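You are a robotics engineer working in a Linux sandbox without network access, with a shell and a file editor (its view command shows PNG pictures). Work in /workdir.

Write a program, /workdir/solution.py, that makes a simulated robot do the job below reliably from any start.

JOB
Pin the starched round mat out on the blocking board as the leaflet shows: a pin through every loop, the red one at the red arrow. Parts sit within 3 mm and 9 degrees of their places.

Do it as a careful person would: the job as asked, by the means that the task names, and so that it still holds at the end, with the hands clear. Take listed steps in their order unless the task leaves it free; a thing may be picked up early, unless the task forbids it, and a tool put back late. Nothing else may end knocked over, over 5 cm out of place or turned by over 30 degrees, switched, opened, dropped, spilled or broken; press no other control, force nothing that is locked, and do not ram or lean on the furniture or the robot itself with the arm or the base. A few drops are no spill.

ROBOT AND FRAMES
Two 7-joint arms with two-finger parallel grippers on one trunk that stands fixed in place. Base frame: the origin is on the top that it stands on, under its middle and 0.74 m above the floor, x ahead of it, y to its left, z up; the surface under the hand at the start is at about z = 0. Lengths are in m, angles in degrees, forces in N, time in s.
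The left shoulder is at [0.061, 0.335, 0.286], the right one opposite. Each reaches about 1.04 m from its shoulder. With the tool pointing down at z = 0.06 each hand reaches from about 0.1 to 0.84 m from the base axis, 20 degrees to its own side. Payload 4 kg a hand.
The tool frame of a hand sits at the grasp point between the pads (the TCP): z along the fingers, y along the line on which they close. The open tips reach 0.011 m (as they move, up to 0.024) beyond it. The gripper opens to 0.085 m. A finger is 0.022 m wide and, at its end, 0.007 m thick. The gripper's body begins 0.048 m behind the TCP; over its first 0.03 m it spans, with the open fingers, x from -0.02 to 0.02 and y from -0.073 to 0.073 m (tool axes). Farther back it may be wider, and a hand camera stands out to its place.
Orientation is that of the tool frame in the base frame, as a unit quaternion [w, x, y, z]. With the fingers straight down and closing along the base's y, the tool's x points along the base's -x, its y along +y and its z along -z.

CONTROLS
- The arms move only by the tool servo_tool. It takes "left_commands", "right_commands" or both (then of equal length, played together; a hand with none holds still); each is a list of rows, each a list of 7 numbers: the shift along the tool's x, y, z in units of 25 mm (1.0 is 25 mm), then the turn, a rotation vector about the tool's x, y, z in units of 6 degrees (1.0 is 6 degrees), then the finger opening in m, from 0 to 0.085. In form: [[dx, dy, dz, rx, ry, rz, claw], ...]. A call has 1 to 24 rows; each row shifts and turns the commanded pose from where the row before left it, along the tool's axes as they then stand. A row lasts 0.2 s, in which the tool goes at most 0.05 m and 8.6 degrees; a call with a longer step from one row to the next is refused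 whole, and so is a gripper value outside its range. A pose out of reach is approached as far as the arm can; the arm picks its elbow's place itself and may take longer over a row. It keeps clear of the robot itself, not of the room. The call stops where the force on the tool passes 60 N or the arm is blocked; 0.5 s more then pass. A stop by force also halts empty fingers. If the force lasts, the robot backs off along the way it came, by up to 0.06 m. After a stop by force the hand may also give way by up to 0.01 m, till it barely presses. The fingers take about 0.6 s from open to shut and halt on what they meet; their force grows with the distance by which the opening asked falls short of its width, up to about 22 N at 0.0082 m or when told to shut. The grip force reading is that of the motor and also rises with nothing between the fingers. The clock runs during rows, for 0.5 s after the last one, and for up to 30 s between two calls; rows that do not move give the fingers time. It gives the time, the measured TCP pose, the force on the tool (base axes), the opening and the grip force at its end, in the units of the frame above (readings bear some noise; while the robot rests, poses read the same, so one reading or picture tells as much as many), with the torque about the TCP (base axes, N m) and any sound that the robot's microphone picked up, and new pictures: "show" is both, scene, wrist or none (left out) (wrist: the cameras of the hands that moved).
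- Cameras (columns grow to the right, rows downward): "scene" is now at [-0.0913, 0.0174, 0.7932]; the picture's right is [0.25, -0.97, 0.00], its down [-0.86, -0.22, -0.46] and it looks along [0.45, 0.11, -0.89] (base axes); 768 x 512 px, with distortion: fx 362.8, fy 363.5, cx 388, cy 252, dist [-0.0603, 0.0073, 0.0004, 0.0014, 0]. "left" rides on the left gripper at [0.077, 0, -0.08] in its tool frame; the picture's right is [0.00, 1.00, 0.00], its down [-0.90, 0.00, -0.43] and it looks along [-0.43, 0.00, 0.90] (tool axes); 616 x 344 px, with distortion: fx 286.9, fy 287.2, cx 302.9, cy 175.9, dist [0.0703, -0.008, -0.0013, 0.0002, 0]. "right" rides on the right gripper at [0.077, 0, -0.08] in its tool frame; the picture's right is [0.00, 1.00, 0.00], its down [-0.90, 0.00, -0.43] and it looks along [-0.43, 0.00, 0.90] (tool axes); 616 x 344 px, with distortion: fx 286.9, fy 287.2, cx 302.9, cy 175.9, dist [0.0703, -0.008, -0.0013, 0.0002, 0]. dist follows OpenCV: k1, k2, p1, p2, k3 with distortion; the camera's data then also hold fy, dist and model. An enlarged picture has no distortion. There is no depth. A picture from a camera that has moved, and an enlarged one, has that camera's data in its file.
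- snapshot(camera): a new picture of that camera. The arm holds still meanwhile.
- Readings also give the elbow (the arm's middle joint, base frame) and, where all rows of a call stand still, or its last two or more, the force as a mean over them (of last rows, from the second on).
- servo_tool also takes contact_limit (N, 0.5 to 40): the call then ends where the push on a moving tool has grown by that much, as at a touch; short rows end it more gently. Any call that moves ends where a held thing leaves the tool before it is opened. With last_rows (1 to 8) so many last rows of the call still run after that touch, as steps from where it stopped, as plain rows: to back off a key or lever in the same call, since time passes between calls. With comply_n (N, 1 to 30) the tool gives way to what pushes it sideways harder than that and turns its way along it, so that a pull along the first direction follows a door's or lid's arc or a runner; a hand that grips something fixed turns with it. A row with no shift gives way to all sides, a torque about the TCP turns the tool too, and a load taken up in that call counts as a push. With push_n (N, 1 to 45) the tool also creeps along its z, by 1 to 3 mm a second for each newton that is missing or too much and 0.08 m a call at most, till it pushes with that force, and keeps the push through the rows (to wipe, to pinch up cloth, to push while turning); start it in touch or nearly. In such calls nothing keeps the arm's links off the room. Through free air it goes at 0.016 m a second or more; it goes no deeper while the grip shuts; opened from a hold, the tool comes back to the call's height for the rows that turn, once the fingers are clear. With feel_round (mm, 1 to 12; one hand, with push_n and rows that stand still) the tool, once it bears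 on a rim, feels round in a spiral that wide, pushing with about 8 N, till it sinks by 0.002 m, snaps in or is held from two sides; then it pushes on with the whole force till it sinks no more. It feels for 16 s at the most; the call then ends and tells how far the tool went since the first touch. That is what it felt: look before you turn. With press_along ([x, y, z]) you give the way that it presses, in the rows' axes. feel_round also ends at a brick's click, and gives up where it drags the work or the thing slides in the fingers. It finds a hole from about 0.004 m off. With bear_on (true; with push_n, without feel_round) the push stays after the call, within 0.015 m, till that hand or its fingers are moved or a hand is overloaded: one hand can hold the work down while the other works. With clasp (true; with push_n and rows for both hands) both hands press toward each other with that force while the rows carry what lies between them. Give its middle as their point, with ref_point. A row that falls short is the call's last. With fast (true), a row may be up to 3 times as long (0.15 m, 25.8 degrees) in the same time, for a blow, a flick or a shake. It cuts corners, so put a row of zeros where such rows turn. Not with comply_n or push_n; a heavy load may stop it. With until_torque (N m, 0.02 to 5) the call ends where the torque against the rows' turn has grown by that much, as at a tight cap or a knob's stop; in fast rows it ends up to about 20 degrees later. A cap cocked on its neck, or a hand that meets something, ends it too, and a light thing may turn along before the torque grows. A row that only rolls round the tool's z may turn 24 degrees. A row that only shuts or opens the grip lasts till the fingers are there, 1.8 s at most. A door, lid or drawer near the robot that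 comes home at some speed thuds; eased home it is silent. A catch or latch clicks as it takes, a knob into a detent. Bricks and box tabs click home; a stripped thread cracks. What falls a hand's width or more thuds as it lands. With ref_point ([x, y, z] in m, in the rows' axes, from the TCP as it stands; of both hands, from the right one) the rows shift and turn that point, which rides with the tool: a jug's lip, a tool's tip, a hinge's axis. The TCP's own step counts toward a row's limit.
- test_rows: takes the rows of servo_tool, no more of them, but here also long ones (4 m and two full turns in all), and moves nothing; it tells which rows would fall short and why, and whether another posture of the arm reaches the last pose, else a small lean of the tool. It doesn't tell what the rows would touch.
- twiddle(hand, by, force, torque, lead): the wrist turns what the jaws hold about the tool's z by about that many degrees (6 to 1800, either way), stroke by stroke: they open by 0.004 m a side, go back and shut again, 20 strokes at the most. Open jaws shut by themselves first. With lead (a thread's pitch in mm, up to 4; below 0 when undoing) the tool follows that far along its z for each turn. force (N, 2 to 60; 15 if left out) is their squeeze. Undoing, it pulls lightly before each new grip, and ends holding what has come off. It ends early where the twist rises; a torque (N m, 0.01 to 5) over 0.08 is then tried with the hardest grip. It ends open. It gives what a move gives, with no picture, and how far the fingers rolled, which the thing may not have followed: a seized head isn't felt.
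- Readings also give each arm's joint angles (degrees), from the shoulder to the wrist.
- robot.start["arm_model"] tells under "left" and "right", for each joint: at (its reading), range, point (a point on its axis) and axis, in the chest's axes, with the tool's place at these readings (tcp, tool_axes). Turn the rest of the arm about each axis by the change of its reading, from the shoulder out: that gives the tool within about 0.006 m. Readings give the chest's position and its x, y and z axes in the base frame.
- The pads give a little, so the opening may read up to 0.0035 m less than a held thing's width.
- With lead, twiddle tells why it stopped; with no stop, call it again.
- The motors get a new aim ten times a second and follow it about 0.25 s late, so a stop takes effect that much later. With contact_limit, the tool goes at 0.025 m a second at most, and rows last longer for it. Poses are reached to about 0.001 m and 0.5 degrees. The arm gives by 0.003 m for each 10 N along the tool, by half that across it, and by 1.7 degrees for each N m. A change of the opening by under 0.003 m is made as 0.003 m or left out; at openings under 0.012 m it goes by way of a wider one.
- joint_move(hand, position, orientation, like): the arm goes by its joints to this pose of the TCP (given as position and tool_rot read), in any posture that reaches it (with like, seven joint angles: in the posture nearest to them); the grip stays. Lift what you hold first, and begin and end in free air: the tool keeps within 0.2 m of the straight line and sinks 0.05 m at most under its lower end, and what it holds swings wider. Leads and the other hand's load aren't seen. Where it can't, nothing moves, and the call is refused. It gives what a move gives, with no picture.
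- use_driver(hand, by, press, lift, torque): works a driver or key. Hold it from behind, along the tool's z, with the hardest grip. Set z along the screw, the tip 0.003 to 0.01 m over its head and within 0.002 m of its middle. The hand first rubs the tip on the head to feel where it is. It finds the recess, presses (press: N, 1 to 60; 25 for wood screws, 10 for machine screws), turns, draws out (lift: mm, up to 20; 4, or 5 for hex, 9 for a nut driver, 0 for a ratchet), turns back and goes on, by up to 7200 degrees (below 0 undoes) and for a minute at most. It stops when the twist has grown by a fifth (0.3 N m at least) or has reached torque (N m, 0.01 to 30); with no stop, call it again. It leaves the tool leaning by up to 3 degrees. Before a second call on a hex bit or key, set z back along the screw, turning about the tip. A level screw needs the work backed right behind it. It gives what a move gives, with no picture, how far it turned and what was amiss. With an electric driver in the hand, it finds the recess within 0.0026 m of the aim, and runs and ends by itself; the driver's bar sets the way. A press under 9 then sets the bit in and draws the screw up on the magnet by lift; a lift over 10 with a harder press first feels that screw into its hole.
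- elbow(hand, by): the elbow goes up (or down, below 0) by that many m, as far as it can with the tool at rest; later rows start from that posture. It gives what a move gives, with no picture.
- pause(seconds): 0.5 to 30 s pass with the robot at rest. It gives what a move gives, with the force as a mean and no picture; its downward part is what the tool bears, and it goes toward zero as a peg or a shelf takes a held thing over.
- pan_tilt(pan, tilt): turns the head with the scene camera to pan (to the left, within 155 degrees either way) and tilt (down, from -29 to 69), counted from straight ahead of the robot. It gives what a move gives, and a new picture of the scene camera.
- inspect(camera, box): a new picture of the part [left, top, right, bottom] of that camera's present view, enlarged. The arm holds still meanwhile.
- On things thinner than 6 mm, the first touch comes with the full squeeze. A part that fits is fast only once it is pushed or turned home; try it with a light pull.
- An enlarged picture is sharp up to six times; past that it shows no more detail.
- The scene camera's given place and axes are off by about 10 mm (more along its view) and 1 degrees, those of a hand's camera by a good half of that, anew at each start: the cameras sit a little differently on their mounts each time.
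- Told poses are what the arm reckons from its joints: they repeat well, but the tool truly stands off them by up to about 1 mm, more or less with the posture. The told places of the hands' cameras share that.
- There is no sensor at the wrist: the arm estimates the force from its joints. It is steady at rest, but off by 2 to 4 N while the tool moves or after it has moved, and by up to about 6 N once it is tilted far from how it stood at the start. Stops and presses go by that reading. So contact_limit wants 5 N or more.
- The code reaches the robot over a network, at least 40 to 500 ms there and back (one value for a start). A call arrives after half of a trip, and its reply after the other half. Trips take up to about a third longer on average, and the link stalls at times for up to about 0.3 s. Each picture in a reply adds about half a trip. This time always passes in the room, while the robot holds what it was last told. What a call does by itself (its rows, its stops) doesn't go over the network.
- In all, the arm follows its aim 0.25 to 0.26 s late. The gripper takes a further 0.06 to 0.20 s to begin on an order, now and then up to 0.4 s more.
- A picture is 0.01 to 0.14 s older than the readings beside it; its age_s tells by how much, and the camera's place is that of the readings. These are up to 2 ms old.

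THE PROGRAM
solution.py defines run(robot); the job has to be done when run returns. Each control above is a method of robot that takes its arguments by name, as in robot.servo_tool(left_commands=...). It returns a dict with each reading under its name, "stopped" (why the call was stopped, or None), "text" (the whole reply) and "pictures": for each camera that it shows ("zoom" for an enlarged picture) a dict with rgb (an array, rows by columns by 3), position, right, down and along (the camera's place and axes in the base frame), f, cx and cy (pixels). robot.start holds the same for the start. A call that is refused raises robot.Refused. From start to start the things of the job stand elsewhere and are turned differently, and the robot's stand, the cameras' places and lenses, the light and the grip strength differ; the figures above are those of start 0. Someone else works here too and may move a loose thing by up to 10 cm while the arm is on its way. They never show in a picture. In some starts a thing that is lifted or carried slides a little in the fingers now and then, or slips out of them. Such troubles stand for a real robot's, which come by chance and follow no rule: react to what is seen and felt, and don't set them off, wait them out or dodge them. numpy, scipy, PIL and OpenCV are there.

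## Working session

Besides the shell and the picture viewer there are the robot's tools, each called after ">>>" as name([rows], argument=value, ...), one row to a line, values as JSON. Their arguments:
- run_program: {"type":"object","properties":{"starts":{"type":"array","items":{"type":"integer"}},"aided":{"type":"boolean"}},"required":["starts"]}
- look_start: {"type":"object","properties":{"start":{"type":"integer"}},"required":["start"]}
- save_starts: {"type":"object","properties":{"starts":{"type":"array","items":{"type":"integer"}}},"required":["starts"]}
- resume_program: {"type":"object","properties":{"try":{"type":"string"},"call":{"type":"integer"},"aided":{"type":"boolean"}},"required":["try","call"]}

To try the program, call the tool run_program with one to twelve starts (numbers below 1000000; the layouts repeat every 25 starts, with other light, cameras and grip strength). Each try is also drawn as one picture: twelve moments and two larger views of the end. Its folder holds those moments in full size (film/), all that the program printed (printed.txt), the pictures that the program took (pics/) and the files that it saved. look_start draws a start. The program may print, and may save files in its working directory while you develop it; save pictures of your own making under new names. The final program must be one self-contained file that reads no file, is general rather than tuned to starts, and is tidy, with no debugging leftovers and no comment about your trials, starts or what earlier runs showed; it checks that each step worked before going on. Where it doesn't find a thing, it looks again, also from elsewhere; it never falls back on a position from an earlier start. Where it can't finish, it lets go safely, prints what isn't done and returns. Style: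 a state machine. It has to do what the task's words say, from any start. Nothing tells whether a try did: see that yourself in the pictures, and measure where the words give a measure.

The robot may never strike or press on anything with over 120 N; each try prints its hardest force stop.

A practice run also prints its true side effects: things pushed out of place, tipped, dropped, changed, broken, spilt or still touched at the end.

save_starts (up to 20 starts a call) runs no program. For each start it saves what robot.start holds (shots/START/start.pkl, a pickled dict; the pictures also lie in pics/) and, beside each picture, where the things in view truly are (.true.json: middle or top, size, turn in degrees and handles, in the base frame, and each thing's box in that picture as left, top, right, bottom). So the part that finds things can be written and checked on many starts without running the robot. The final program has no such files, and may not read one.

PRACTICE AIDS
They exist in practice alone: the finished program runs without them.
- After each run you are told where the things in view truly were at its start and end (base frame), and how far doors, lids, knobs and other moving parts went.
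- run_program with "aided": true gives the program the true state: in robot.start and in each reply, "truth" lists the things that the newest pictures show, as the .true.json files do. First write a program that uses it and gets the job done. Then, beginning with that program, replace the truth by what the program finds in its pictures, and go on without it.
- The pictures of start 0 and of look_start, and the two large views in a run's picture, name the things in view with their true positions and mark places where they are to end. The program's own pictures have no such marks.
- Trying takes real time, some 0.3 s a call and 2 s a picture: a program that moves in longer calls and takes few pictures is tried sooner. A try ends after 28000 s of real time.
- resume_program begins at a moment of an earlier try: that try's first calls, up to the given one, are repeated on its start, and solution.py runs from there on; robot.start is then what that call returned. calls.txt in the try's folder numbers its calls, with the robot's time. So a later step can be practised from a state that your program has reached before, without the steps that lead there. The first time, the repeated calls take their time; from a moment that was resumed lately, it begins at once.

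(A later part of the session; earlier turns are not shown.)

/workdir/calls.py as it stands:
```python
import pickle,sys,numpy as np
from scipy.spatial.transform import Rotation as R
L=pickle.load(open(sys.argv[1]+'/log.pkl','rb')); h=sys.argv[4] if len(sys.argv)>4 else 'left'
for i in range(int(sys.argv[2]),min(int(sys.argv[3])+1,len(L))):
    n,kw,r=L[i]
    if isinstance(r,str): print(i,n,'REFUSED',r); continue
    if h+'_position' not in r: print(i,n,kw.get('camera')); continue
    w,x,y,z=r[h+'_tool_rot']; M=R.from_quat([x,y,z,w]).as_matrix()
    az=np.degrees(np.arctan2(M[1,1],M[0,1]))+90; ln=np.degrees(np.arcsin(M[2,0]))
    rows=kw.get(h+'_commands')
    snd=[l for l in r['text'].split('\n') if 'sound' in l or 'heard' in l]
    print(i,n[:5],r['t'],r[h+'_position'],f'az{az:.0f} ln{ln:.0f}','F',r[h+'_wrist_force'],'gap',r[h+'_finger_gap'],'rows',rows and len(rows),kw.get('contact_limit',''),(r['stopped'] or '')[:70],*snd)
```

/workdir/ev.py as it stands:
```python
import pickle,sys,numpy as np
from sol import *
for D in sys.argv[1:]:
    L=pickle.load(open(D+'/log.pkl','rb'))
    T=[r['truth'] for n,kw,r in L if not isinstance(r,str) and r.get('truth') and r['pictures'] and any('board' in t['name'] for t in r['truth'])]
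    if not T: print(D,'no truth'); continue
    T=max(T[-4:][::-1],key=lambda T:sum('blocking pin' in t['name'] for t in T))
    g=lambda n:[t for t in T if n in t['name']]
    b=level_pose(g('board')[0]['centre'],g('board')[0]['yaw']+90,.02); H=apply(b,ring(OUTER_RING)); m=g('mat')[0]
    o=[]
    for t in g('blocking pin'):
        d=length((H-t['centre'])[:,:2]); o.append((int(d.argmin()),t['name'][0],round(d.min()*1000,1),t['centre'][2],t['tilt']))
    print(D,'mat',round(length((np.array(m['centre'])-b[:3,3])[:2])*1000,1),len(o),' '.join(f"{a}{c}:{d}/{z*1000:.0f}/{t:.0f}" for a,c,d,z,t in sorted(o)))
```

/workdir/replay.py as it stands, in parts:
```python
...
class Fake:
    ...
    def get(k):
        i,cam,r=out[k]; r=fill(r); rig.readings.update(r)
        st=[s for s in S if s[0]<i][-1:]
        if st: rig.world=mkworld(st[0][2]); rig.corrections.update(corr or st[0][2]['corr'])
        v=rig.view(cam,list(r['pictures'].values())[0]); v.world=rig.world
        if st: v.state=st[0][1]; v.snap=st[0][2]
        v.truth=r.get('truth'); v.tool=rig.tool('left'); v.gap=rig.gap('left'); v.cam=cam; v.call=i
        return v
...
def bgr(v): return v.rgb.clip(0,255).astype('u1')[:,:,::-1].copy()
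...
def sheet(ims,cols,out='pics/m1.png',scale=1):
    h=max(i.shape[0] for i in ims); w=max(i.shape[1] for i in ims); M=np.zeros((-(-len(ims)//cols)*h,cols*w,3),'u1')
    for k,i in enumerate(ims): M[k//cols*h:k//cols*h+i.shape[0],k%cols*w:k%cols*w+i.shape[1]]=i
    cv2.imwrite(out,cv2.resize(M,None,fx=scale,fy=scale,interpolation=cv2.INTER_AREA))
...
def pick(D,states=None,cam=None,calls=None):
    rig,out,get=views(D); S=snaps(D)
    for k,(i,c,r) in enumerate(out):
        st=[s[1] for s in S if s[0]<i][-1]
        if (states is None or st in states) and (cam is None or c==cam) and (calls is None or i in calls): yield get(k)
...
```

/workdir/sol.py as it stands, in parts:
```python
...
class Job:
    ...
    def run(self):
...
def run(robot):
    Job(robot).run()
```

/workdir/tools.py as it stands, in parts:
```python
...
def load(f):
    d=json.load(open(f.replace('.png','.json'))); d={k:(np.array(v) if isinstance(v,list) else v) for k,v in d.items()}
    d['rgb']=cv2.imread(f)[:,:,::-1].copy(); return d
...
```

>>> run_program(starts=[2,4,5,8,9,10,12,13,14,17,23,24], aided=true)

```text
start 2: the program ran to its end; ended at 907 s after 484 calls; force stops 0; side effects: none; picture: runs/012_start2/film.png
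truly, at the start (base frame, m): blocking board middle [0.371, 0.141, 0.01], turned -93.0 degrees; starched round mat middle [0.346, -0.099, 0.048], turned -81.0 degrees; red blocking pin middle [0.348, 0.303, 0.007], turned -21.0 degrees; blue blocking pin middle [0.375, 0.396, 0.024], turned 90.0 degrees; blue blocking pin middle [0.375, 0.354, 0.024], turned 90.0 degrees; blue blocking pin middle [0.521, 0.419, 0.007], turned 172.0 degrees; blue blocking pin middle [0.415, 0.356, 0.024], turned 90.0 degrees; blue blocking pin middle [0.455, 0.396, 0.024], turned 90.0 degrees; blue blocking pin middle [0.483, 0.301, 0.007], turned -145.0 degrees; blue blocking pin middle [0.206, 0.44, 0.007], turned 35.0 degrees; blue blocking pin middle [0.198, 0.341, 0.007], turned 5.0 degrees; blue blocking pin middle [0.335, 0.396, 0.024], turned 90.0 degrees; drying stand middle [0.346, -0.099, 0.023], turned 88.0 degrees; pin block middle [0.375, 0.375, 0.01], turned -90.0 degrees; leaflet middle [0.629, 0.123, 0.133], turned -92.0 degrees
truly, at the end (base frame, m): blocking board middle [0.371, 0.141, 0.01], turned -93.0 degrees; starched round mat middle [0.371, 0.142, 0.022], turned -93.0 degrees; red blocking pin middle [0.474, 0.136, 0.026], turned -116.0 degrees; blue blocking pin middle [0.344, 0.241, 0.026], turned 91.0 degrees; blue blocking pin middle [0.408, 0.238, 0.026], turned 50.0 degrees; blue blocking pin middle [0.29, 0.206, 0.026], turned -45.0 degrees; blue blocking pin middle [0.333, 0.044, 0.026], turned 40.0 degrees; blue blocking pin middle [0.284, 0.084, 0.026], turned 49.0 degrees; blue blocking pin middle [0.267, 0.146, 0.026], turned -85.0 degrees; blue blocking pin middle [0.452, 0.076, 0.026], turned -20.0 degrees; blue blocking pin middle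 [0.458, 0.198, 0.026], turned -155.0 degrees; blue blocking pin middle [0.398, 0.04, 0.026], turned 39.0 degrees; wooden peg middle [0.345, -0.47, 0.058], turned 90.0 degrees; wooden peg middle [0.395, -0.47, 0.058], turned 90.0 degrees; wooden peg middle [0.345, -0.52, 0.058], turned 90.0 degrees; pin block middle [0.374, 0.375, 0.01], turned -91.0 degrees
lay_mat: stopped in row 4 (left hand): the held thing left the tool; the commanded pose is now the measured one
grip_pin: the pin has moved
inspect_pin: the pin is no longer there
Done: the mat is pinned out.
real 848 cpu 44

start 4: the program ran to its end; ended at 876 s after 450 calls; force stops 0; side effects: none; picture: runs/012_start4/film.png
truly, at the start (base frame, m): blocking board middle [0.381, 0.142, 0.01], turned -86.0 degrees; starched round mat middle [0.245, -0.131, 0.048], turned -63.0 degrees; red blocking pin middle [0.331, 0.347, 0.024], turned 92.0 degrees; blue blocking pin middle [0.334, 0.492, 0.007], turned 7.0 degrees; blue blocking pin middle [0.371, 0.348, 0.024], turned 92.0 degrees; blue blocking pin middle [0.416, 0.453, 0.007], turned -23.0 degrees; blue blocking pin middle [0.41, 0.351, 0.024], turned 92.0 degrees; blue blocking pin middle [0.481, 0.484, 0.007], turned 2.0 degrees; blue blocking pin middle [0.48, 0.307, 0.007], turned -71.0 degrees; blue blocking pin middle [0.264, 0.362, 0.022], turned -157.0 degrees; blue blocking pin middle [0.191, 0.179, 0.007], turned -118.0 degrees; blue blocking pin middle [0.329, 0.388, 0.024], turned 92.0 degrees; pin block middle [0.37, 0.369, 0.01], turned -88.0 degrees; leaflet middle [0.649, 0.165, 0.133], turned -90.0 degrees
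truly, at the end (base frame, m): blocking board middle [0.381, 0.142, 0.01], turned -86.0 degrees; starched round mat middle [0.381, 0.143, 0.022], turned -50.0 degrees; red blocking pin middle [0.485, 0.148, 0.026], turned 65.0 degrees; blue blocking pin middle [0.293, 0.197, 0.026], turned 170.0 degrees; blue blocking pin middle [0.356, 0.041, 0.026], turned 47.0 degrees; blue blocking pin middle [0.301, 0.075, 0.026], turned -67.0 degrees; blue blocking pin middle [0.343, 0.238, 0.026], turned 101.0 degrees; blue blocking pin middle [0.469, 0.086, 0.026], turned 147.0 degrees; blue blocking pin middle [0.277, 0.135, 0.026], turned -145.0 degrees; blue blocking pin middle [0.461, 0.208, 0.026], turned 125.0 degrees; blue blocking pin middle [0.406, 0.242, 0.026], turned 175.0 degrees; blue blocking pin middle [0.42, 0.045, 0.026], turned 59.0 degrees; wooden peg middle [0.345, -0.47, 0.058], turned 90.0 degrees; wooden peg middle [0.395, -0.47, 0.058], turned 90.0 degrees; wooden peg middle [0.345, -0.52, 0.058], turned 90.0 degrees; pin block middle [0.369, 0.367, 0.01], turned -88.0 degrees
inspect_pin: the pin is no longer there
Done: the mat is pinned out.
real 819 cpu 43

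start 5: the program ran to its end; ended at 799 s after 476 calls; force stops 0; side effects: none; picture: runs/012_start5/film.png
truly, at the start (base frame, m): blocking board middle [0.36, 0.181, 0.01], turned 77.0 degrees; starched round mat middle [0.376, -0.093, 0.048], turned -101.0 degrees; red blocking pin middle [0.335, 0.404, 0.024], turned 90.0 degrees; blue blocking pin middle [0.476, 0.541, 0.007], turned 136.0 degrees; blue blocking pin middle [0.369, 0.365, 0.007], turned -22.0 degrees; blue blocking pin middle [0.415, 0.446, 0.024], turned 90.0 degrees; blue blocking pin middle [0.415, 0.406, 0.024], turned 90.0 degrees; blue blocking pin middle [0.54, 0.514, 0.007], turned 31.0 degrees; blue blocking pin middle [0.455, 0.404, 0.024], turned 90.0 degrees; blue blocking pin middle [0.187, 0.394, 0.007], turned -15.0 degrees; blue blocking pin middle [0.271, 0.529, 0.007], turned 101.0 degrees; pin block middle [0.375, 0.425, 0.01], turned -90.0 degrees; leaflet middle [0.633, 0.227, 0.133], turned -90.0 degrees
truly, at the end (base frame, m): blocking board middle [0.36, 0.181, 0.01], turned 77.0 degrees; starched round mat middle [0.36, 0.182, 0.022], turned -103.0 degrees; red blocking pin middle [0.259, 0.204, 0.026], turned 50.0 degrees; blue blocking pin middle [0.292, 0.259, 0.026], turned 175.0 degrees; blue blocking pin middle [0.461, 0.157, 0.026], turned 140.0 degrees; blue blocking pin middle [0.369, 0.077, 0.026], turned 39.0 degrees; blue blocking pin middle [0.306, 0.092, 0.026], turned 41.0 degrees; blue blocking pin middle [0.455, 0.221, 0.026], turned -134.0 degrees; blue blocking pin middle [0.413, 0.27, 0.026], turned 88.0 degrees; blue blocking pin middle [0.264, 0.14, 0.026], turned 104.0 degrees; blue blocking pin middle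 [0.351, 0.284, 0.026], turned 26.0 degrees; blue blocking pin middle [0.429, 0.102, 0.026], turned -136.0 degrees; wooden peg middle [0.345, -0.42, 0.058], turned 90.0 degrees; wooden peg middle [0.395, -0.42, 0.058], turned 90.0 degrees; wooden peg middle [0.345, -0.47, 0.058], turned 90.0 degrees; wooden peg middle [0.395, -0.47, 0.058], turned 90.0 degrees
grip_pin: stopped in row 5 (left hand): the held thing left the tool; the commanded pose is now the measured one
lay_pin: stopped in row 12 (left hand): the held thing left the tool; the commanded pose is now the measured one
grip_pin: the fingers missed the pin
Done: the mat is pinned out.
real 790 cpu 44

start 8: the program ran to its end; ended at 924 s after 470 calls; force stops 0; side effects: none; picture: runs/012_start8/film.png
truly, at the start (base frame, m): blocking board middle [0.278, 0.029, 0.01], turned 41.0 degrees; starched round mat middle [0.133, -0.14, 0.048], turned -127.0 degrees; red blocking pin middle [0.373, 0.203, 0.007], turned -98.0 degrees; blue blocking pin middle [0.513, 0.263, 0.007], turned -55.0 degrees; blue blocking pin middle [0.445, 0.197, 0.024], turned 45.0 degrees; blue blocking pin middle [0.511, 0.293, 0.007], turned 36.0 degrees; blue blocking pin middle [0.419, 0.141, 0.007], turned 87.0 degrees; blue blocking pin middle [0.586, 0.217, 0.007], turned -52.0 degrees; blue blocking pin middle [0.496, 0.066, 0.007], turned 13.0 degrees; blue blocking pin middle [0.367, 0.316, 0.007], turned -129.0 degrees; blue blocking pin middle [0.325, 0.295, 0.007], turned 21.0 degrees; blue blocking pin middle [0.446, 0.255, 0.024], turned 45.0 degrees; leaflet middle [0.494, -0.135, 0.133], turned -135.0 degrees; pin block middle [0.46, 0.212, 0.01], turned -135.0 degrees
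truly, at the end (base frame, m): blocking board middle [0.278, 0.029, 0.01], turned 41.0 degrees; starched round mat middle [0.277, 0.029, 0.022], turned -139.0 degrees; red blocking pin middle [0.209, 0.108, 0.026], turned -76.0 degrees; blue blocking pin middle [0.38, 0.007, 0.026], turned -70.0 degrees; blue blocking pin middle [0.374, 0.07, 0.026], turned 29.0 degrees; blue blocking pin middle [0.288, -0.074, 0.026], turned -55.0 degrees; blue blocking pin middle [0.346, -0.049, 0.026], turned -95.0 degrees; blue blocking pin middle [0.268, 0.133, 0.026], turned -100.0 degrees; blue blocking pin middle [0.182, -0.012, 0.026], turned -95.0 degrees; blue blocking pin middle [0.176, 0.052, 0.026], turned -175.0 degrees; blue blocking pin middle [0.225, -0.06, 0.026], turned -59.0 degrees; blue blocking pin middle [0.331, 0.119, 0.026], turned 35.0 degrees; leaflet middle [0.494, -0.135, 0.133], turned -135.0 degrees; pin block middle [0.459, 0.212, 0.01], turned -135.0 degrees; drying stand middle [0.133, -0.139, 0.023], turned 42.0 degrees
Done: the mat is pinned out.
real 888 cpu 36

start 9: the program ran to its end; ended at 1016 s after 533 calls; force stops 0; side effects: none; picture: runs/012_start9/film.png
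truly, at the start (base frame, m): blocking board middle [0.358, 0.115, 0.01], turned -80.0 degrees; starched round mat middle [0.371, -0.161, 0.048], turned -78.0 degrees; red blocking pin middle [0.335, 0.354, 0.024], turned 90.0 degrees; blue blocking pin middle [0.381, 0.474, 0.007], turned -7.0 degrees; blue blocking pin middle [0.358, 0.301, 0.007], turned -169.0 degrees; blue blocking pin middle [0.451, 0.451, 0.007], turned 1.0 degrees; blue blocking pin middle [0.415, 0.356, 0.024], turned 90.0 degrees; blue blocking pin middle [0.561, 0.434, 0.007], turned -105.0 degrees; blue blocking pin middle [0.444, 0.299, 0.007], turned -60.0 degrees; blue blocking pin middle [0.332, 0.49, 0.007], turned -159.0 degrees; blue blocking pin middle [0.231, 0.362, 0.007], turned -51.0 degrees; blue blocking pin middle [0.335, 0.396, 0.024], turned 90.0 degrees; pin block middle [0.375, 0.375, 0.01], turned -90.0 degrees; leaflet middle [0.628, 0.14, 0.133], turned -89.0 degrees
truly, at the end (base frame, m): blocking board middle [0.358, 0.115, 0.01], turned -80.0 degrees; starched round mat middle [0.359, 0.115, 0.022], turned -80.0 degrees; red blocking pin middle [0.461, 0.133, 0.026], turned 65.0 degrees; blue blocking pin middle [0.43, 0.191, 0.026], turned 45.0 degrees; blue blocking pin middle [0.256, 0.097, 0.026], turned -6.0 degrees; blue blocking pin middle [0.408, 0.023, 0.026], turned -10.0 degrees; blue blocking pin middle [0.373, 0.218, 0.026], turned 71.0 degrees; blue blocking pin middle [0.287, 0.041, 0.026], turned -55.0 degrees; blue blocking pin middle [0.452, 0.07, 0.026], turned 5.0 degrees; blue blocking pin middle [0.265, 0.161, 0.026], turned -105.0 degrees; blue blocking pin middle [0.345, 0.012, 0.026], turned -14.0 degrees; blue blocking pin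 middle [0.31, 0.207, 0.026], turned 62.0 degrees; wooden peg middle [0.345, -0.47, 0.058], turned 90.0 degrees; wooden peg middle [0.395, -0.47, 0.058], turned 90.0 degrees; wooden peg middle [0.345, -0.52, 0.058], turned 90.0 degrees; pin block middle [0.374, 0.373, 0.01], turned -89.0 degrees
grip_pin: there is no room to grip the pin
Done: the mat is pinned out.
real 985 cpu 78

start 10: the program ran to its end; ended at 910 s after 516 calls; force stops 0; side effects: none; picture: runs/012_start10/film.png
truly, at the start (base frame, m): blocking board middle [0.353, 0.138, 0.01], turned -85.0 degrees; starched round mat middle [0.272, -0.144, 0.048], turned -68.0 degrees; red blocking pin middle [0.335, 0.354, 0.024], turned 90.0 degrees; blue blocking pin middle [0.367, 0.454, 0.007], turned -168.0 degrees; blue blocking pin middle [0.375, 0.354, 0.024], turned 90.0 degrees; blue blocking pin middle [0.465, 0.465, 0.007], turned 116.0 degrees; blue blocking pin middle [0.415, 0.356, 0.024], turned 90.0 degrees; blue blocking pin middle [0.527, 0.386, 0.007], turned 85.0 degrees; blue blocking pin middle [0.505, 0.336, 0.007], turned 157.0 degrees; blue blocking pin middle [0.229, 0.466, 0.007], turned 18.0 degrees; blue blocking pin middle [0.295, 0.354, 0.024], turned 90.0 degrees; blue blocking pin middle [0.284, 0.458, 0.007], turned 135.0 degrees; leaflet middle [0.64, 0.077, 0.133], turned -91.0 degrees; pin block middle [0.375, 0.375, 0.01], turned -90.0 degrees
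truly, at the end (base frame, m): blocking board middle [0.353, 0.138, 0.01], turned -85.0 degrees; starched round mat middle [0.354, 0.139, 0.022], turned -86.0 degrees; red blocking pin middle [0.456, 0.146, 0.026], turned 65.0 degrees; blue blocking pin middle [0.432, 0.206, 0.026], turned -175.0 degrees; blue blocking pin middle [0.249, 0.13, 0.026], turned 45.0 degrees; blue blocking pin middle [0.441, 0.084, 0.026], turned 157.0 degrees; blue blocking pin middle [0.329, 0.037, 0.026], turned 42.0 degrees; blue blocking pin middle [0.393, 0.042, 0.026], turned -65.0 degrees; blue blocking pin middle [0.313, 0.234, 0.026], turned 164.0 degrees; blue blocking pin middle [0.264, 0.192, 0.026], turned -121.0 degrees; blue blocking pin middle [0.377, 0.239, 0.026], turned 75.0 degrees; blue blocking pin middle [0.274, 0.07, 0.026], turned -75.0 degrees; wooden peg middle [0.345, -0.47, 0.058], turned 90.0 degrees; wooden peg middle [0.395, -0.47, 0.058], turned 90.0 degrees; wooden peg middle [0.345, -0.52, 0.058], turned 90.0 degrees; pin block middle [0.374, 0.372, 0.01], turned -90.0 degrees
inspect_pin: the pin is no longer there
inspect_pin: the pin is no longer there
Done: the mat is pinned out.
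real 859 cpu 39

start 12: the program ran to its end; ended at 998 s after 529 calls; force stops 0; side effects: none; picture: runs/012_start12/film.png
truly, at the start (base frame, m): blocking board middle [0.376, 0.09, 0.01], turned -7.0 degrees; starched round mat middle [0.351, -0.149, 0.048], turned -59.0 degrees; red blocking pin middle [0.335, 0.354, 0.024], turned 90.0 degrees; blue blocking pin middle [0.469, 0.438, 0.007], turned -102.0 degrees; blue blocking pin middle [0.36, 0.298, 0.007], turned 144.0 degrees; blue blocking pin middle [0.421, 0.49, 0.007], turned -114.0 degrees; blue blocking pin middle [0.415, 0.356, 0.024], turned 90.0 degrees; blue blocking pin middle [0.528, 0.441, 0.007], turned -37.0 degrees; blue blocking pin middle [0.511, 0.321, 0.007], turned -20.0 degrees; blue blocking pin middle [0.225, 0.38, 0.007], turned 11.0 degrees; blue blocking pin middle [0.227, 0.31, 0.007], turned 66.0 degrees; blue blocking pin middle [0.186, 0.435, 0.007], turned -112.0 degrees; leaflet middle [0.643, 0.15, 0.133], turned -92.0 degrees; pin block middle [0.375, 0.375, 0.01], turned -90.0 degrees
truly, at the end (base frame, m): blocking board middle [0.376, 0.09, 0.01], turned -7.0 degrees; starched round mat middle [0.376, 0.09, 0.022], turned -79.0 degrees; red blocking pin middle [0.389, 0.194, 0.026], turned 65.0 degrees; blue blocking pin middle [0.326, 0.182, 0.026], turned 145.0 degrees; blue blocking pin middle [0.363, -0.013, 0.026], turned -34.0 degrees; blue blocking pin middle [0.448, 0.166, 0.026], turned 155.0 degrees; blue blocking pin middle [0.274, 0.072, 0.026], turned 67.0 degrees; blue blocking pin middle [0.426, -0.001, 0.026], turned -115.0 degrees; blue blocking pin middle [0.47, 0.046, 0.026], turned 110.0 degrees;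 blue blocking pin middle [0.478, 0.11, 0.026], turned 86.0 degrees; blue blocking pin middle [0.282, 0.135, 0.026], turned -100.0 degrees; blue blocking pin middle [0.305, 0.014, 0.026], turned -5.0 degrees; wooden peg middle [0.345, -0.47, 0.058], turned 90.0 degrees; wooden peg middle [0.395, -0.47, 0.058], turned 90.0 degrees; wooden peg middle [0.345, -0.52, 0.058], turned 90.0 degrees; pin block middle [0.375, 0.375, 0.01], turned -90.0 degrees
set_pin: stopped in row 4 (left hand): the held thing left the tool; the commanded pose is now the measured one
lay_pin: stopped in row 10 (left hand): the held thing left the tool; the commanded pose is now the measured one
Done: the mat is pinned out.
real 948 cpu 43

start 13: the program ran to its end; ended at 1031 s after 550 calls; force stops 0; side effects: none; picture: runs/012_start13/film.png
truly, at the start (base frame, m): blocking board middle [0.369, 0.14, 0.01], turned -91.0 degrees; starched round mat middle [0.361, -0.118, 0.048], turned -106.0 degrees; red blocking pin middle [0.332, 0.307, 0.007], turned -4.0 degrees; blue blocking pin middle [0.375, 0.396, 0.024], turned 90.0 degrees; blue blocking pin middle [0.413, 0.315, 0.007], turned 106.0 degrees; blue blocking pin middle [0.434, 0.486, 0.007], turned 68.0 degrees; blue blocking pin middle [0.415, 0.356, 0.024], turned 90.0 degrees; blue blocking pin middle [0.575, 0.41, 0.007], turned -76.0 degrees; blue blocking pin middle [0.51, 0.321, 0.007], turned 73.0 degrees; blue blocking pin middle [0.228, 0.48, 0.007], turned -69.0 degrees; blue blocking pin middle [0.127, 0.242, 0.007], turned 100.0 degrees; blue blocking pin middle [0.322, 0.458, 0.007], turned -13.0 degrees; pin block middle [0.375, 0.375, 0.01], turned -90.0 degrees; leaflet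 middle [0.639, 0.131, 0.133], turned -90.0 degrees
truly, at the end (base frame, m): blocking board middle [0.369, 0.14, 0.01], turned -91.0 degrees; starched round mat middle [0.369, 0.141, 0.022], turned -91.0 degrees; red blocking pin middle [0.473, 0.138, 0.026], turned 151.0 degrees; blue blocking pin middle [0.398, 0.04, 0.026], turned 45.0 degrees; blue blocking pin middle [0.265, 0.143, 0.026], turned -85.0 degrees; blue blocking pin middle [0.286, 0.204, 0.026], turned -175.0 degrees; blue blocking pin middle [0.403, 0.238, 0.026], turned 85.0 degrees; blue blocking pin middle [0.283, 0.081, 0.026], turned 105.0 degrees; blue blocking pin middle [0.334, 0.042, 0.026], turned -85.0 degrees; blue blocking pin middle [0.451, 0.077, 0.026], turned -25.0 degrees; blue blocking pin middle [0.339, 0.24, 0.026], turned -105.0 degrees; blue blocking pin middle [0.454, 0.199, 0.026], turned 175.0 degrees; wooden peg middle [0.345, -0.47, 0.058], turned 90.0 degrees; wooden peg middle [0.395, -0.47, 0.058], turned 90.0 degrees; wooden peg middle [0.345, -0.52, 0.058], turned 90.0 degrees; pin block middle [0.375, 0.375, 0.01], turned -90.0 degrees
set_pin: stopped (left hand): the held thing left the tool; the commanded pose is now the measured one
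Done: the mat is pinned out.
real 952 cpu 44

start 14: the program ran to its end; ended at 929 s after 527 calls; force stops 0; side effects: none; picture: runs/012_start14/film.png
truly, at the start (base frame, m): blocking board middle [0.361, 0.107, 0.01], turned -75.0 degrees; starched round mat middle [0.303, -0.167, 0.048], turned -98.0 degrees; red blocking pin middle [0.307, 0.294, 0.007], turned 102.0 degrees; blue blocking pin middle [0.273, 0.447, 0.007], turned -107.0 degrees; blue blocking pin middle [0.351, 0.339, 0.024], turned 99.0 degrees; blue blocking pin middle [0.536, 0.444, 0.007], turned 57.0 degrees; blue blocking pin middle [0.39, 0.346, 0.024], turned 99.0 degrees; blue blocking pin middle [0.496, 0.367, 0.007], turned 62.0 degrees; blue blocking pin middle [0.436, 0.298, 0.007], turned -9.0 degrees; blue blocking pin middle [0.192, 0.304, 0.007], turned -166.0 degrees; blue blocking pin middle [0.272, 0.327, 0.024], turned 99.0 degrees; blue blocking pin middle [0.382, 0.464, 0.007], turned -81.0 degrees; pin block middle [0.348, 0.359, 0.01], turned -81.0 degrees; leaflet middle [0.639, 0.167, 0.133], turned -91.0 degrees
truly, at the end (base frame, m): blocking board middle [0.361, 0.106, 0.01], turned -75.0 degrees; starched round mat middle [0.361, 0.106, 0.022], turned -111.0 degrees; red blocking pin middle [0.462, 0.133, 0.026], turned 2.0 degrees; blue blocking pin middle [0.264, 0.144, 0.026], turned -25.0 degrees; blue blocking pin middle [0.367, 0.21, 0.026], turned 71.0 degrees; blue blocking pin middle [0.458, 0.069, 0.026], turned 95.0 degrees; blue blocking pin middle [0.305, 0.194, 0.026], turned 72.0 degrees; blue blocking pin middle [0.427, 0.187, 0.026], turned -175.0 degrees; blue blocking pin middle [0.261, 0.08,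 0.026], turned -78.0 degrees; blue blocking pin middle [0.418, 0.019, 0.026], turned -25.0 degrees; blue blocking pin middle [0.355, 0.002, 0.026], turned 151.0 degrees; blue blocking pin middle [0.295, 0.026, 0.026], turned -95.0 degrees; wooden peg middle [0.345, -0.47, 0.058], turned 90.0 degrees; wooden peg middle [0.395, -0.47, 0.058], turned 90.0 degrees; wooden peg middle [0.345, -0.52, 0.058], turned 90.0 degrees; pin block middle [0.347, 0.358, 0.01], turned -81.0 degrees
grip_pin: the fingers missed the pin
inspect_pin: the pin is no longer there
Done: the mat is pinned out.
real 888 cpu 52

start 17: the program ran to its end; ended at 856 s after 496 calls; force stops 0; side effects: none; picture: runs/012_start17/film.png
truly, at the start (base frame, m): blocking board middle [0.377, 0.097, 0.01], turned 6.0 degrees; starched round mat middle [0.293, -0.158, 0.048], turned -85.0 degrees; red blocking pin middle [0.199, 0.256, 0.007], turned 155.0 degrees; blue blocking pin middle [0.375, 0.396, 0.024], turned 90.0 degrees; blue blocking pin middle [0.374, 0.282, 0.007], turned 71.0 degrees; blue blocking pin middle [0.425, 0.427, 0.007], turned 101.0 degrees; blue blocking pin middle [0.435, 0.29, 0.007], turned 73.0 degrees; blue blocking pin middle [0.552, 0.362, 0.007], turned -26.0 degrees; blue blocking pin middle [0.499, 0.304, 0.007], turned 132.0 degrees; blue blocking pin middle [0.278, 0.476, 0.007], turned 48.0 degrees; blue blocking pin middle [0.276, 0.275, 0.007], turned 91.0 degrees; blue blocking pin middle [0.228, 0.314, 0.007], turned -59.0 degrees; pin block middle [0.375, 0.375, 0.01], turned -90.0 degrees; leaflet middle [0.64, 0.111, 0.133], turned -91.0 degrees
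truly, at the end (base frame, m): blocking board middle [0.377, 0.097, 0.01], turned 6.0 degrees; starched round mat middle [0.377, 0.097, 0.022], turned -102.0 degrees; red blocking pin middle [0.366, 0.201, 0.026], turned -165.0 degrees; blue blocking pin middle [0.308, 0.175, 0.026], turned 70.0 degrees; blue blocking pin middle [0.388, -0.006, 0.026], turned -40.0 degrees; blue blocking pin middle [0.324, 0.008, 0.026], turned 5.0 degrees; blue blocking pin middle [0.478, 0.075, 0.026], turned 135.0 degrees; blue blocking pin middle [0.446, 0.02, 0.026], turned 110.0 degrees; blue blocking pin middle [0.281, 0.055, 0.026], turned -105.0 degrees; blue blocking pin middle [0.429, 0.187, 0.026], turned 150.0 degrees; blue blocking pin middle [0.275, 0.119, 0.026], turned -90.0 degrees; blue blocking pin middle [0.472, 0.139, 0.026], turned 165.0 degrees; wooden peg middle [0.345, -0.47, 0.058], turned 90.0 degrees; wooden peg middle [0.395, -0.47, 0.058], turned 90.0 degrees; wooden peg middle [0.345, -0.52, 0.058], turned 90.0 degrees; pin block middle [0.375, 0.375, 0.01], turned -90.0 degrees
Done: the mat is pinned out.
real 845 cpu 51

start 23: the program ran to its end; ended at 890 s after 501 calls; force stops 0; side effects: none; picture: runs/012_start23/film.png
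truly, at the start (base frame, m): blocking board middle [0.396, 0.12, 0.01], turned -90.0 degrees; starched round mat middle [0.327, -0.125, 0.048], turned -72.0 degrees; red blocking pin middle [0.335, 0.354, 0.024], turned 90.0 degrees; blue blocking pin middle [0.385, 0.44, 0.007], turned -142.0 degrees; blue blocking pin middle [0.461, 0.291, 0.007], turned 79.0 degrees; blue blocking pin middle [0.453, 0.447, 0.007], turned 48.0 degrees; blue blocking pin middle [0.415, 0.356, 0.024], turned 90.0 degrees; blue blocking pin middle [0.612, 0.454, 0.007], turned -42.0 degrees; blue blocking pin middle [0.492, 0.367, 0.007], turned 10.0 degrees; blue blocking pin middle [0.226, 0.467, 0.007], turned 25.0 degrees; blue blocking pin middle [0.295, 0.354, 0.024], turned 90.0 degrees; blue blocking pin middle [0.297, 0.472, 0.007], turned 160.0 degrees; pin block middle [0.375, 0.375, 0.01], turned -90.0 degrees; leaflet middle [0.639, 0.15, 0.133], turned -90.0 degrees
truly, at the end (base frame, m): blocking board middle [0.396, 0.12, 0.01], turned -90.0 degrees; starched round mat middle [0.396, 0.12, 0.022], turned -90.0 degrees; red blocking pin middle [0.5, 0.12, 0.026], turned 45.0 degrees; blue blocking pin middle [0.481, 0.059, 0.026], turned -46.0 degrees; blue blocking pin middle [0.292, 0.12, 0.026], turned 145.0 degrees; blue blocking pin middle [0.429, 0.021, 0.026], turned 25.0 degrees; blue blocking pin middle [0.428, 0.219, 0.026], turned 70.0 degrees; blue blocking pin middle [0.313, 0.18, 0.026], turned -115.0 degrees; blue blocking pin middle [0.364, 0.219, 0.026], turned 145.0 degrees; blue blocking pin middle [0.313, 0.058, 0.026], turned -50.0 degrees; blue blocking pin middle [0.365, 0.021, 0.026], turned 145.0 degrees; blue blocking pin middle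 [0.481, 0.181, 0.026], turned 78.0 degrees; wooden peg middle [0.345, -0.47, 0.058], turned 90.0 degrees; wooden peg middle [0.395, -0.47, 0.058], turned 90.0 degrees; wooden peg middle [0.345, -0.52, 0.058], turned 90.0 degrees; pin block middle [0.374, 0.375, 0.01], turned -90.0 degrees
grip_pin: the pin has moved
inspect_pin: the pin is no longer there
Done: the mat is pinned out.
real 851 cpu 37

start 24: the program ran to its end; ended at 908 s after 477 calls; force stops 0; side effects: none; picture: runs/012_start24/film.png
truly, at the start (base frame, m): blocking board middle [0.298, 0.134, 0.01], turned -97.0 degrees; starched round mat middle [0.367, -0.154, 0.048], turned -108.0 degrees; red blocking pin middle [0.292, 0.37, 0.024], turned 87.0 degrees; blue blocking pin middle [0.342, 0.491, 0.007], turned -176.0 degrees; blue blocking pin middle [0.332, 0.368, 0.024], turned 87.0 degrees; blue blocking pin middle [0.373, 0.408, 0.024], turned 87.0 degrees; blue blocking pin middle [0.371, 0.368, 0.024], turned 87.0 degrees; blue blocking pin middle [0.413, 0.406, 0.024], turned 87.0 degrees; blue blocking pin middle [0.4, 0.31, 0.007], turned -47.0 degrees; blue blocking pin middle [0.188, 0.394, 0.007], turned -107.0 degrees; blue blocking pin middle [0.285, 0.492, 0.007], turned 62.0 degrees; pin block middle [0.333, 0.389, 0.01], turned -93.0 degrees; leaflet middle [0.57, 0.276, 0.133], turned -88.0 degrees
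truly, at the end (base frame, m): blocking board middle [0.298, 0.134, 0.01], turned -97.0 degrees; starched round mat middle [0.299, 0.134, 0.022], turned -98.0 degrees; red blocking pin middle [0.401, 0.12, 0.026], turned 154.0 degrees; blue blocking pin middle [0.373, 0.062, 0.026], turned 23.0 degrees; blue blocking pin middle [0.343, 0.228, 0.026], turned 64.0 degrees; blue blocking pin middle [0.28, 0.236, 0.026], turned 74.0 degrees; blue blocking pin middle [0.253, 0.039, 0.026], turned 34.0 degrees; blue blocking pin middle [0.39, 0.183, 0.026], turned 87.0 degrees; blue blocking pin middle [0.195, 0.147, 0.026], turned -165.0 degrees; blue blocking pin middle [0.207, 0.084, 0.026], turned -75.0 degrees; blue blocking pin middle [0.317, 0.031, 0.026], turned 135.0 degrees; blue blocking pin middle [0.222, 0.206, 0.026], turned -130.0 degrees; wooden peg middle [0.295, -0.47, 0.058], turned 90.0 degrees; wooden peg middle [0.345, -0.47, 0.058], turned 90.0 degrees; wooden peg middle [0.295, -0.52, 0.058], turned 90.0 degrees; wooden peg middle [0.345, -0.52, 0.058], turned 90.0 degrees
lay_pin: stopped in row 18 (left hand): the held thing left the tool; the commanded pose is now the measured one
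Done: the mat is pinned out.
real 874 cpu 47
```

```bash
cd /workdir && export OMP_NUM_THREADS=1 OPENBLAS_NUM_THREADS=1 && python3 ev.py runs/012_*; for n in press_pin check_mat lay_pin insert grip_mat search_pins; do echo $n $(for d in runs/012_*; do grep -c " $n\$" $d/trace.txt; done); done; grep -h "standing_height" runs/012_*/trace.txt | awk '{print $2}' | sort -n | uniq -c | tr '\n' ' '; echo; grep -h "fit_held" runs/012_*/trace.txt | sort | uniq -c; grep -c "find_hole None\|loop_shows False" runs/012_*/trace.txt | tr '\n' ' '
```

```text
runs/012_start10 mat 1.4 10 0r:1.2/26/0 1b:0.6/26/0 2b:0.7/26/0 3b:0.7/26/0 4b:0.5/26/0 5b:1.1/26/0 6b:0.6/26/0 7b:0.7/26/0 8b:0.7/26/0 9b:1.2/26/0
runs/012_start12 mat 0.0 10 0r:0.8/26/0 1b:1.1/26/0 2b:1.1/26/0 3b:1.8/26/0 4b:0.1/26/0 5b:0.4/26/0 6b:0.4/26/0 7b:0.3/26/0 8b:0.2/26/0 9b:1.1/26/0
runs/012_start13 mat 1.0 10 0r:0.2/26/0 1b:0.7/26/0 2b:0.4/26/0 3b:0.7/26/0 4b:1.4/26/0 5b:1.2/26/0 6b:1.0/26/0 7b:1.2/26/0 8b:1.5/26/0 9b:1.1/26/0
runs/012_start14 mat 0.0 10 0r:0.5/26/0 1b:0.6/26/0 2b:0.6/26/0 3b:1.0/26/0 4b:0.7/26/0 5b:1.0/26/0 6b:1.0/26/0 7b:0.6/26/0 8b:0.4/26/0 9b:0.3/26/0
runs/012_start17 mat 0.0 10 0r:0.6/26/0 1b:0.9/26/0 2b:0.5/26/0 3b:1.0/26/0 4b:1.5/26/0 5b:0.4/26/0 6b:0.7/26/0 7b:0.8/26/0 8b:0.3/26/0 9b:0.1/26/0
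runs/012_start2 mat 1.0 10 0r:1.0/26/0 1b:0.4/26/0 2b:0.3/26/0 3b:0.5/26/0 4b:0.5/26/0 5b:0.5/26/0 6b:0.4/26/0 7b:0.7/26/0 8b:0.5/26/0 9b:0.5/26/0
runs/012_start23 mat 0.0 10 0r:0.0/26/0 1b:0.9/26/0 2b:0.2/26/0 3b:0.2/26/0 4b:1.6/26/0 5b:0.0/26/0 6b:1.4/26/0 7b:1.1/26/0 8b:0.9/26/0 9b:0.9/26/0
runs/012_start24 mat 1.0 10 0r:1.3/26/0 1b:1.8/26/0 2b:1.1/26/0 3b:1.8/26/0 4b:1.1/26/0 5b:0.4/26/0 6b:0.4/26/0 7b:1.3/26/0 8b:1.2/26/0 9b:1.5/26/0
runs/012_start4 mat 1.0 10 0r:1.3/26/0 1b:0.9/26/0 2b:0.9/26/0 3b:1.0/26/0 4b:0.2/26/0 5b:0.4/26/0 6b:0.4/26/0 7b:0.2/26/0 8b:0.6/26/0 9b:0.9/26/0
runs/012_start5 mat 1.0 10 0r:0.5/26/0 1b:0.5/26/0 2b:0.5/26/0 3b:0.4/26/0 4b:0.9/26/0 5b:0.7/26/0 6b:1.0/26/0 7b:0.6/26/0 8b:0.6/26/0 9b:0.5/26/0
runs/012_start8 mat 1.0 10 0r:0.9/26/0 1b:0.8/26/0 2b:0.5/26/0 3b:0.6/26/0 4b:1.1/26/0 5b:0.5/26/0 6b:1.5/26/0 7b:0.5/26/0 8b:1.0/26/0 9b:1.0/26/0
runs/012_start9 mat 1.0 10 0r:0.6/26/0 1b:1.2/26/0 2b:0.5/26/0 3b:0.8/26/0 4b:0.6/26/0 5b:0.4/26/0 6b:1.5/26/0 7b:1.5/26/0 8b:1.2/26/0 9b:0.8/26/0
press_pin 0 0 0 0 0 0 0 0 0 0 0 0
check_mat 3 2 3 4 3 3 3 3 3 3 2 2
lay_pin 5 6 6 5 5 4 6 4 3 3 5 6
insert 10 10 11 10 10 10 10 10 10 10 10 10
grip_mat 2 1 2 3 2 3 2 2 2 2 1 1
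search_pins 1 3 2 1 1 1 1 3 1 3 1 1
      1 -1.3       2 -1.2       3 -1.0       1 -0.9       2 -0.7       1 -0.5       1 -0.4       4 -0.3      13 -0.1      23 0.1      22 0.3      10 0.4       8 0.5       2 0.6      10 0.7       1 0.8       4 0.9       2 1.0       3 1.1       3 1.2       1 1.3       1 1.4       2 1.6 
    121    fit_held_pin (array([0., 0., 0.]), np.float64(0.0))
runs/012_start10/trace.txt:0 runs/012_start12/trace.txt:0 runs/012_start13/trace.txt:0 runs/012_start14/trace.txt:0 runs/012_start17/trace.txt:0 runs/012_start2/trace.txt:0 runs/012_start23/trace.txt:0 runs/012_start24/trace.txt:0 runs/012_start4/trace.txt:0 runs/012_start5/trace.txt:0 runs/012_start8/trace.txt:0 runs/012_start9/trace.txt:0 
```

```bash
cd /workdir && cat > ctx.py <<'EOF'
import sys,re,subprocess
pat=sys.argv[1]; n=int(sys.argv[2])
for D in sys.argv[3:]:
    L=open(D+'/trace.txt').read().split('\n')
    for i,l in enumerate(L):
        if 'SETBACK' in l and re.search(pat,l):
            nxt=next((x for x in L[i:] if x.startswith('[')),None)
            if nxt is None or 'SETBACK' in L[i+1]: continue
            c=int(nxt[1:nxt.index(']')]); print(D,l[:70],flush=True)
            subprocess.run(['python3','calls.py',D,str(c-n+1),str(c)])
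EOF
python3 ctx.py 'left the tool|missed' 4 runs/012_*
```

```text
runs/012_start12    SETBACK stopped in row 4 (left hand): the held thing left the tool;
327 joint 622.1 [0.4457, 0.007, 0.1116] az200 ln-45 F [-2.3, -1.9, -1.0] gap 0.0137 rows None  
328 servo 623.3 [0.446, 0.0073, 0.0969] az200 ln-45 F [-3.3, -1.1, -1.4] gap 0.0137 rows 2  
329 inspect left
330 servo 625.5 [0.4088, -0.0067, 0.0887] az200 ln-45 F [-1.9, -1.5, -0.9] gap 0.0 rows 4  stopped in row 4 (left hand): the held thing left the tool; the comman
runs/012_start12    SETBACK stopped in row 10 (left hand): the held thing left the tool
400 servo 745.9 [0.1853, 0.4352, 0.0269] az157 ln42 F [-0.1, -1.9, 1.9] gap 0.0139 rows 3  
401 servo 747.5 [0.1854, 0.4351, 0.0668] az157 ln42 F [-1.0, -1.5, 1.1] gap 0.0139 rows 4  
402 servo 751.6 [0.1855, 0.4352, 0.0823] az157 ln42 F [-1.5, -2.0, -0.8] gap 0.0139 rows 2  
403 servo 754.2 [0.2318, 0.3588, 0.0747] az182 ln42 F [-1.6, -0.5, 3.1] gap 0.0 rows 13  stopped in row 10 (left hand): the held thing left the tool; the comma
runs/012_start13    SETBACK stopped (left hand): the held thing left the tool; the comm
375 servo 705.8 [0.5533, 0.4039, 0.0268] az15 ln42 F [-0.1, -2.4, -1.4] gap 0.0264 rows 3 5 
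376 servo 707.4 [0.5532, 0.4038, 0.0268] az15 ln42 F [0.0, -2.3, -1.3] gap 0.0141 rows 3  
377 servo 708.9 [0.5536, 0.404, 0.0662] az15 ln42 F [-0.7, -2.0, -0.2] gap 0.0141 rows 4  
378 joint 711.5 [0.5571, 0.4079, 0.1407] az15 ln42 F [0.2, -1.6, -1.7] gap 0.0 rows None  stopped (left hand): the held thing left the tool; the commanded pose  heard: thud
runs/012_start14    SETBACK the fingers missed the pin
92 servo 151.8 [0.3177, 0.2833, 0.0291] az-79 ln-0 F [0.2, -1.0, -0.4] gap 0.0329 rows 6 6 
93 servo 153.0 [0.3175, 0.2829, 0.0258] az-79 ln-0 F [-0.4, -0.8, -1.4] gap 0.0329 rows 3 5 
94 servo 154.6 [0.3175, 0.2829, 0.0257] az-79 ln-0 F [-0.4, -0.8, -1.4] gap 0.0 rows 3  
95 servo 156.2 [0.3175, 0.2829, 0.0257] az-79 ln-0 F [-0.4, -0.8, -1.4] gap 0.0329 rows 3  
runs/012_start2    SETBACK stopped in row 4 (left hand): the held thing left the tool;
38 servo 75.8 [0.4242, -0.0211, 0.0715] az44 ln0 F [2.1, 1.7, 0.9] gap 0.0316 rows 6 6 
39 servo 77.2 [0.4243, -0.0212, 0.0675] az44 ln0 F [1.7, 2.3, 1.7] gap 0.0316 rows 3 5 
40 servo 78.9 [0.4244, -0.0214, 0.0676] az44 ln0 F [1.8, 2.1, 2.2] gap 0.0156 rows 3  
41 servo 80.4 [0.4251, -0.022, 0.0915] az44 ln0 F [0.5, 2.1, -0.9] gap 0.0 rows 4  stopped in row 4 (left hand): the held thing left the tool; the comman
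runs/012_start24    SETBACK stopped in row 18 (left hand): the held thing left the tool
249 servo 463.9 [0.3279, 0.2401, 0.1121] az86 ln52 F [-1.9, 1.1, 3.4] gap 0.0136 rows 5  
250 joint 465.5 [0.3282, 0.2406, 0.1123] az86 ln51 F [-1.4, 0.8, 3.3] gap 0.0136 rows None  
251 servo 471.0 [0.3027, 0.0476, 0.0811] az47 ln48 F [0.0, -0.8, 2.2] gap 0.0136 rows 24  
252 servo 475.2 [0.1984, -0.0939, 0.0679] az22 ln43 F [0.5, 0.3, 3.4] gap 0.0 rows 19  stopped in row 18 (left hand): the held thing left the tool; the comma
runs/012_start5    SETBACK stopped in row 5 (left hand): the held thing left the tool;
227 servo 388.9 [0.1976, 0.3912, 0.0289] az165 ln42 F [0.1, 2.2, 1.8] gap 0.0508 rows 6 6 
228 servo 390.0 [0.1947, 0.3916, 0.0264] az165 ln42 F [0.3, 2.4, 0.9] gap 0.0508 rows 3 5 
229 servo 391.4 [0.1947, 0.3916, 0.0265] az165 ln42 F [0.4, 2.4, 1.2] gap 0.038 rows 3  
230 servo 392.9 [0.1945, 0.3918, 0.0656] az165 ln42 F [-0.1, 2.0, 1.5] gap 0.0 rows 5  stopped in row 5 (left hand): the held thing left the tool; the comman
runs/012_start5    SETBACK stopped in row 12 (left hand): the held thing left the tool
283 servo 471.6 [0.1899, 0.4635, 0.0658] az178 ln42 F [1.2, 0.8, 0.8] gap 0.038 rows 1  
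284 servo 474.4 [0.276, 0.392, 0.0961] az120 ln24 F [0.2, 4.1, 1.5] gap 0.038 rows 11  
285 joint 475.8 [0.2753, 0.3921, 0.0959] az120 ln24 F [0.5, 2.6, 1.4] gap 0.038 rows None  
286 servo 478.9 [0.3237, 0.2723, 0.1087] az53 ln3 F [-0.3, 0.8, 0.6] gap 0.0 rows 12  stopped in row 12 (left hand): the held thing left the tool; the comma
runs/012_start5    SETBACK the fingers missed the pin
332 servo 547.1 [0.28, 0.5268, 0.0325] az11 ln0 F [-0.3, 1.6, 0.6] gap 0.0256 rows 6 6 
333 servo 548.3 [0.2801, 0.5268, 0.029] az11 ln0 F [0.9, 2.2, 1.2] gap 0.0256 rows 3 5 
334 servo 549.6 [0.2801, 0.5268, 0.0289] az11 ln0 F [1.0, 2.5, 0.9] gap 0.0 rows 3  
335 servo 551.0 [0.2801, 0.5268, 0.0289] az11 ln0 F [0.9, 2.3, 1.0] gap 0.026 rows 3  
```

```bash
cd /workdir && cat > moved.py <<'EOF'
import pickle,sys,numpy as np
L=pickle.load(open(sys.argv[1]+'/log.pkl','rb')); c=int(sys.argv[2]); R=float(sys.argv[3]) if len(sys.argv)>3 else 0.12
p=next(np.array(r['left_position']) for n,k,r in L[c::-1] if not isinstance(r,str) and 'left_position' in r)
last=None
for i in range(max(c-8,0),min(c+16,len(L))):
    n,k,r=L[i]
    if isinstance(r,str) or not r['pictures']: continue
    s=[(t['name'][0],t['centre'],t['yaw'],t['tilt']) for t in r['truth'] if 'blocking pin' in t['name'] and np.hypot(*(np.array(t['centre'])-p)[:2])<R and not (t['tilt']==0 and t['centre'][2] in(0.024,0.026))]
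    if s!=last: print(i,k.get('camera'),s)
    last=s
EOF
python3 moved.py runs/012_start14 94 0.07; echo; python3 moved.py runs/012_start5 334 0.07; echo; python3 moved.py runs/012_start12 330; echo; python3 moved.py runs/012_start12 403;echo;  python3 moved.py runs/012_start13 378; echo; python3 moved.py runs/012_start24 252 0.2; echo; python3 moved.py runs/012_start5 286; python3 - <<'EOF'
from replay import *
ims=[]
for D,a,b in (('runs/012_start14',86,102),('runs/012_start5',326,342)):
    vs=list(pick(D,None,'left',list(range(a,b))))
    print([v.call for v in vs]); ims+=[bgr(v) for v in vs][:3]
sheet(ims,3,scale=0.8)
EOF
```

```text
89 left [('r', [0.307, 0.294, 0.007], 102.0, 90), ('b', [0.351, 0.339, 0.024], 99.0, 2), ('b', [0.272, 0.327, 0.024], 99.0, 2)]
99 left [('r', [0.364, 0.294, 0.007], -126.0, 90), ('b', [0.351, 0.339, 0.024], 99.0, 2), ('b', [0.272, 0.327, 0.024], 99.0, 2)]

329 left [('b', [0.271, 0.529, 0.007], 101.0, 90)]
339 left [('b', [0.327, 0.512, 0.007], -125.0, 90)]

329 left [('b', [0.463, 0.013, 0.076], 122.0, 0)]
336 scene [('b', [0.375, -0.029, 0.027], -7.0, 90)]

395 left [('b', [0.186, 0.435, 0.007], -112.0, 90)]
412 scene [('b', [0.229, 0.331, 0.007], -126.0, 90)]

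371 left [('b', [0.575, 0.41, 0.007], -76.0, 90)]
383 scene [('b', [0.532, 0.355, 0.007], 154.0, 90)]

258 scene [('b', [0.171, -0.077, 0.007], -77.0, 90)]

289 scene [('b', [0.327, 0.257, 0.031], -145.0, 90)]
[89, 99, 100]
[329, 339]
```

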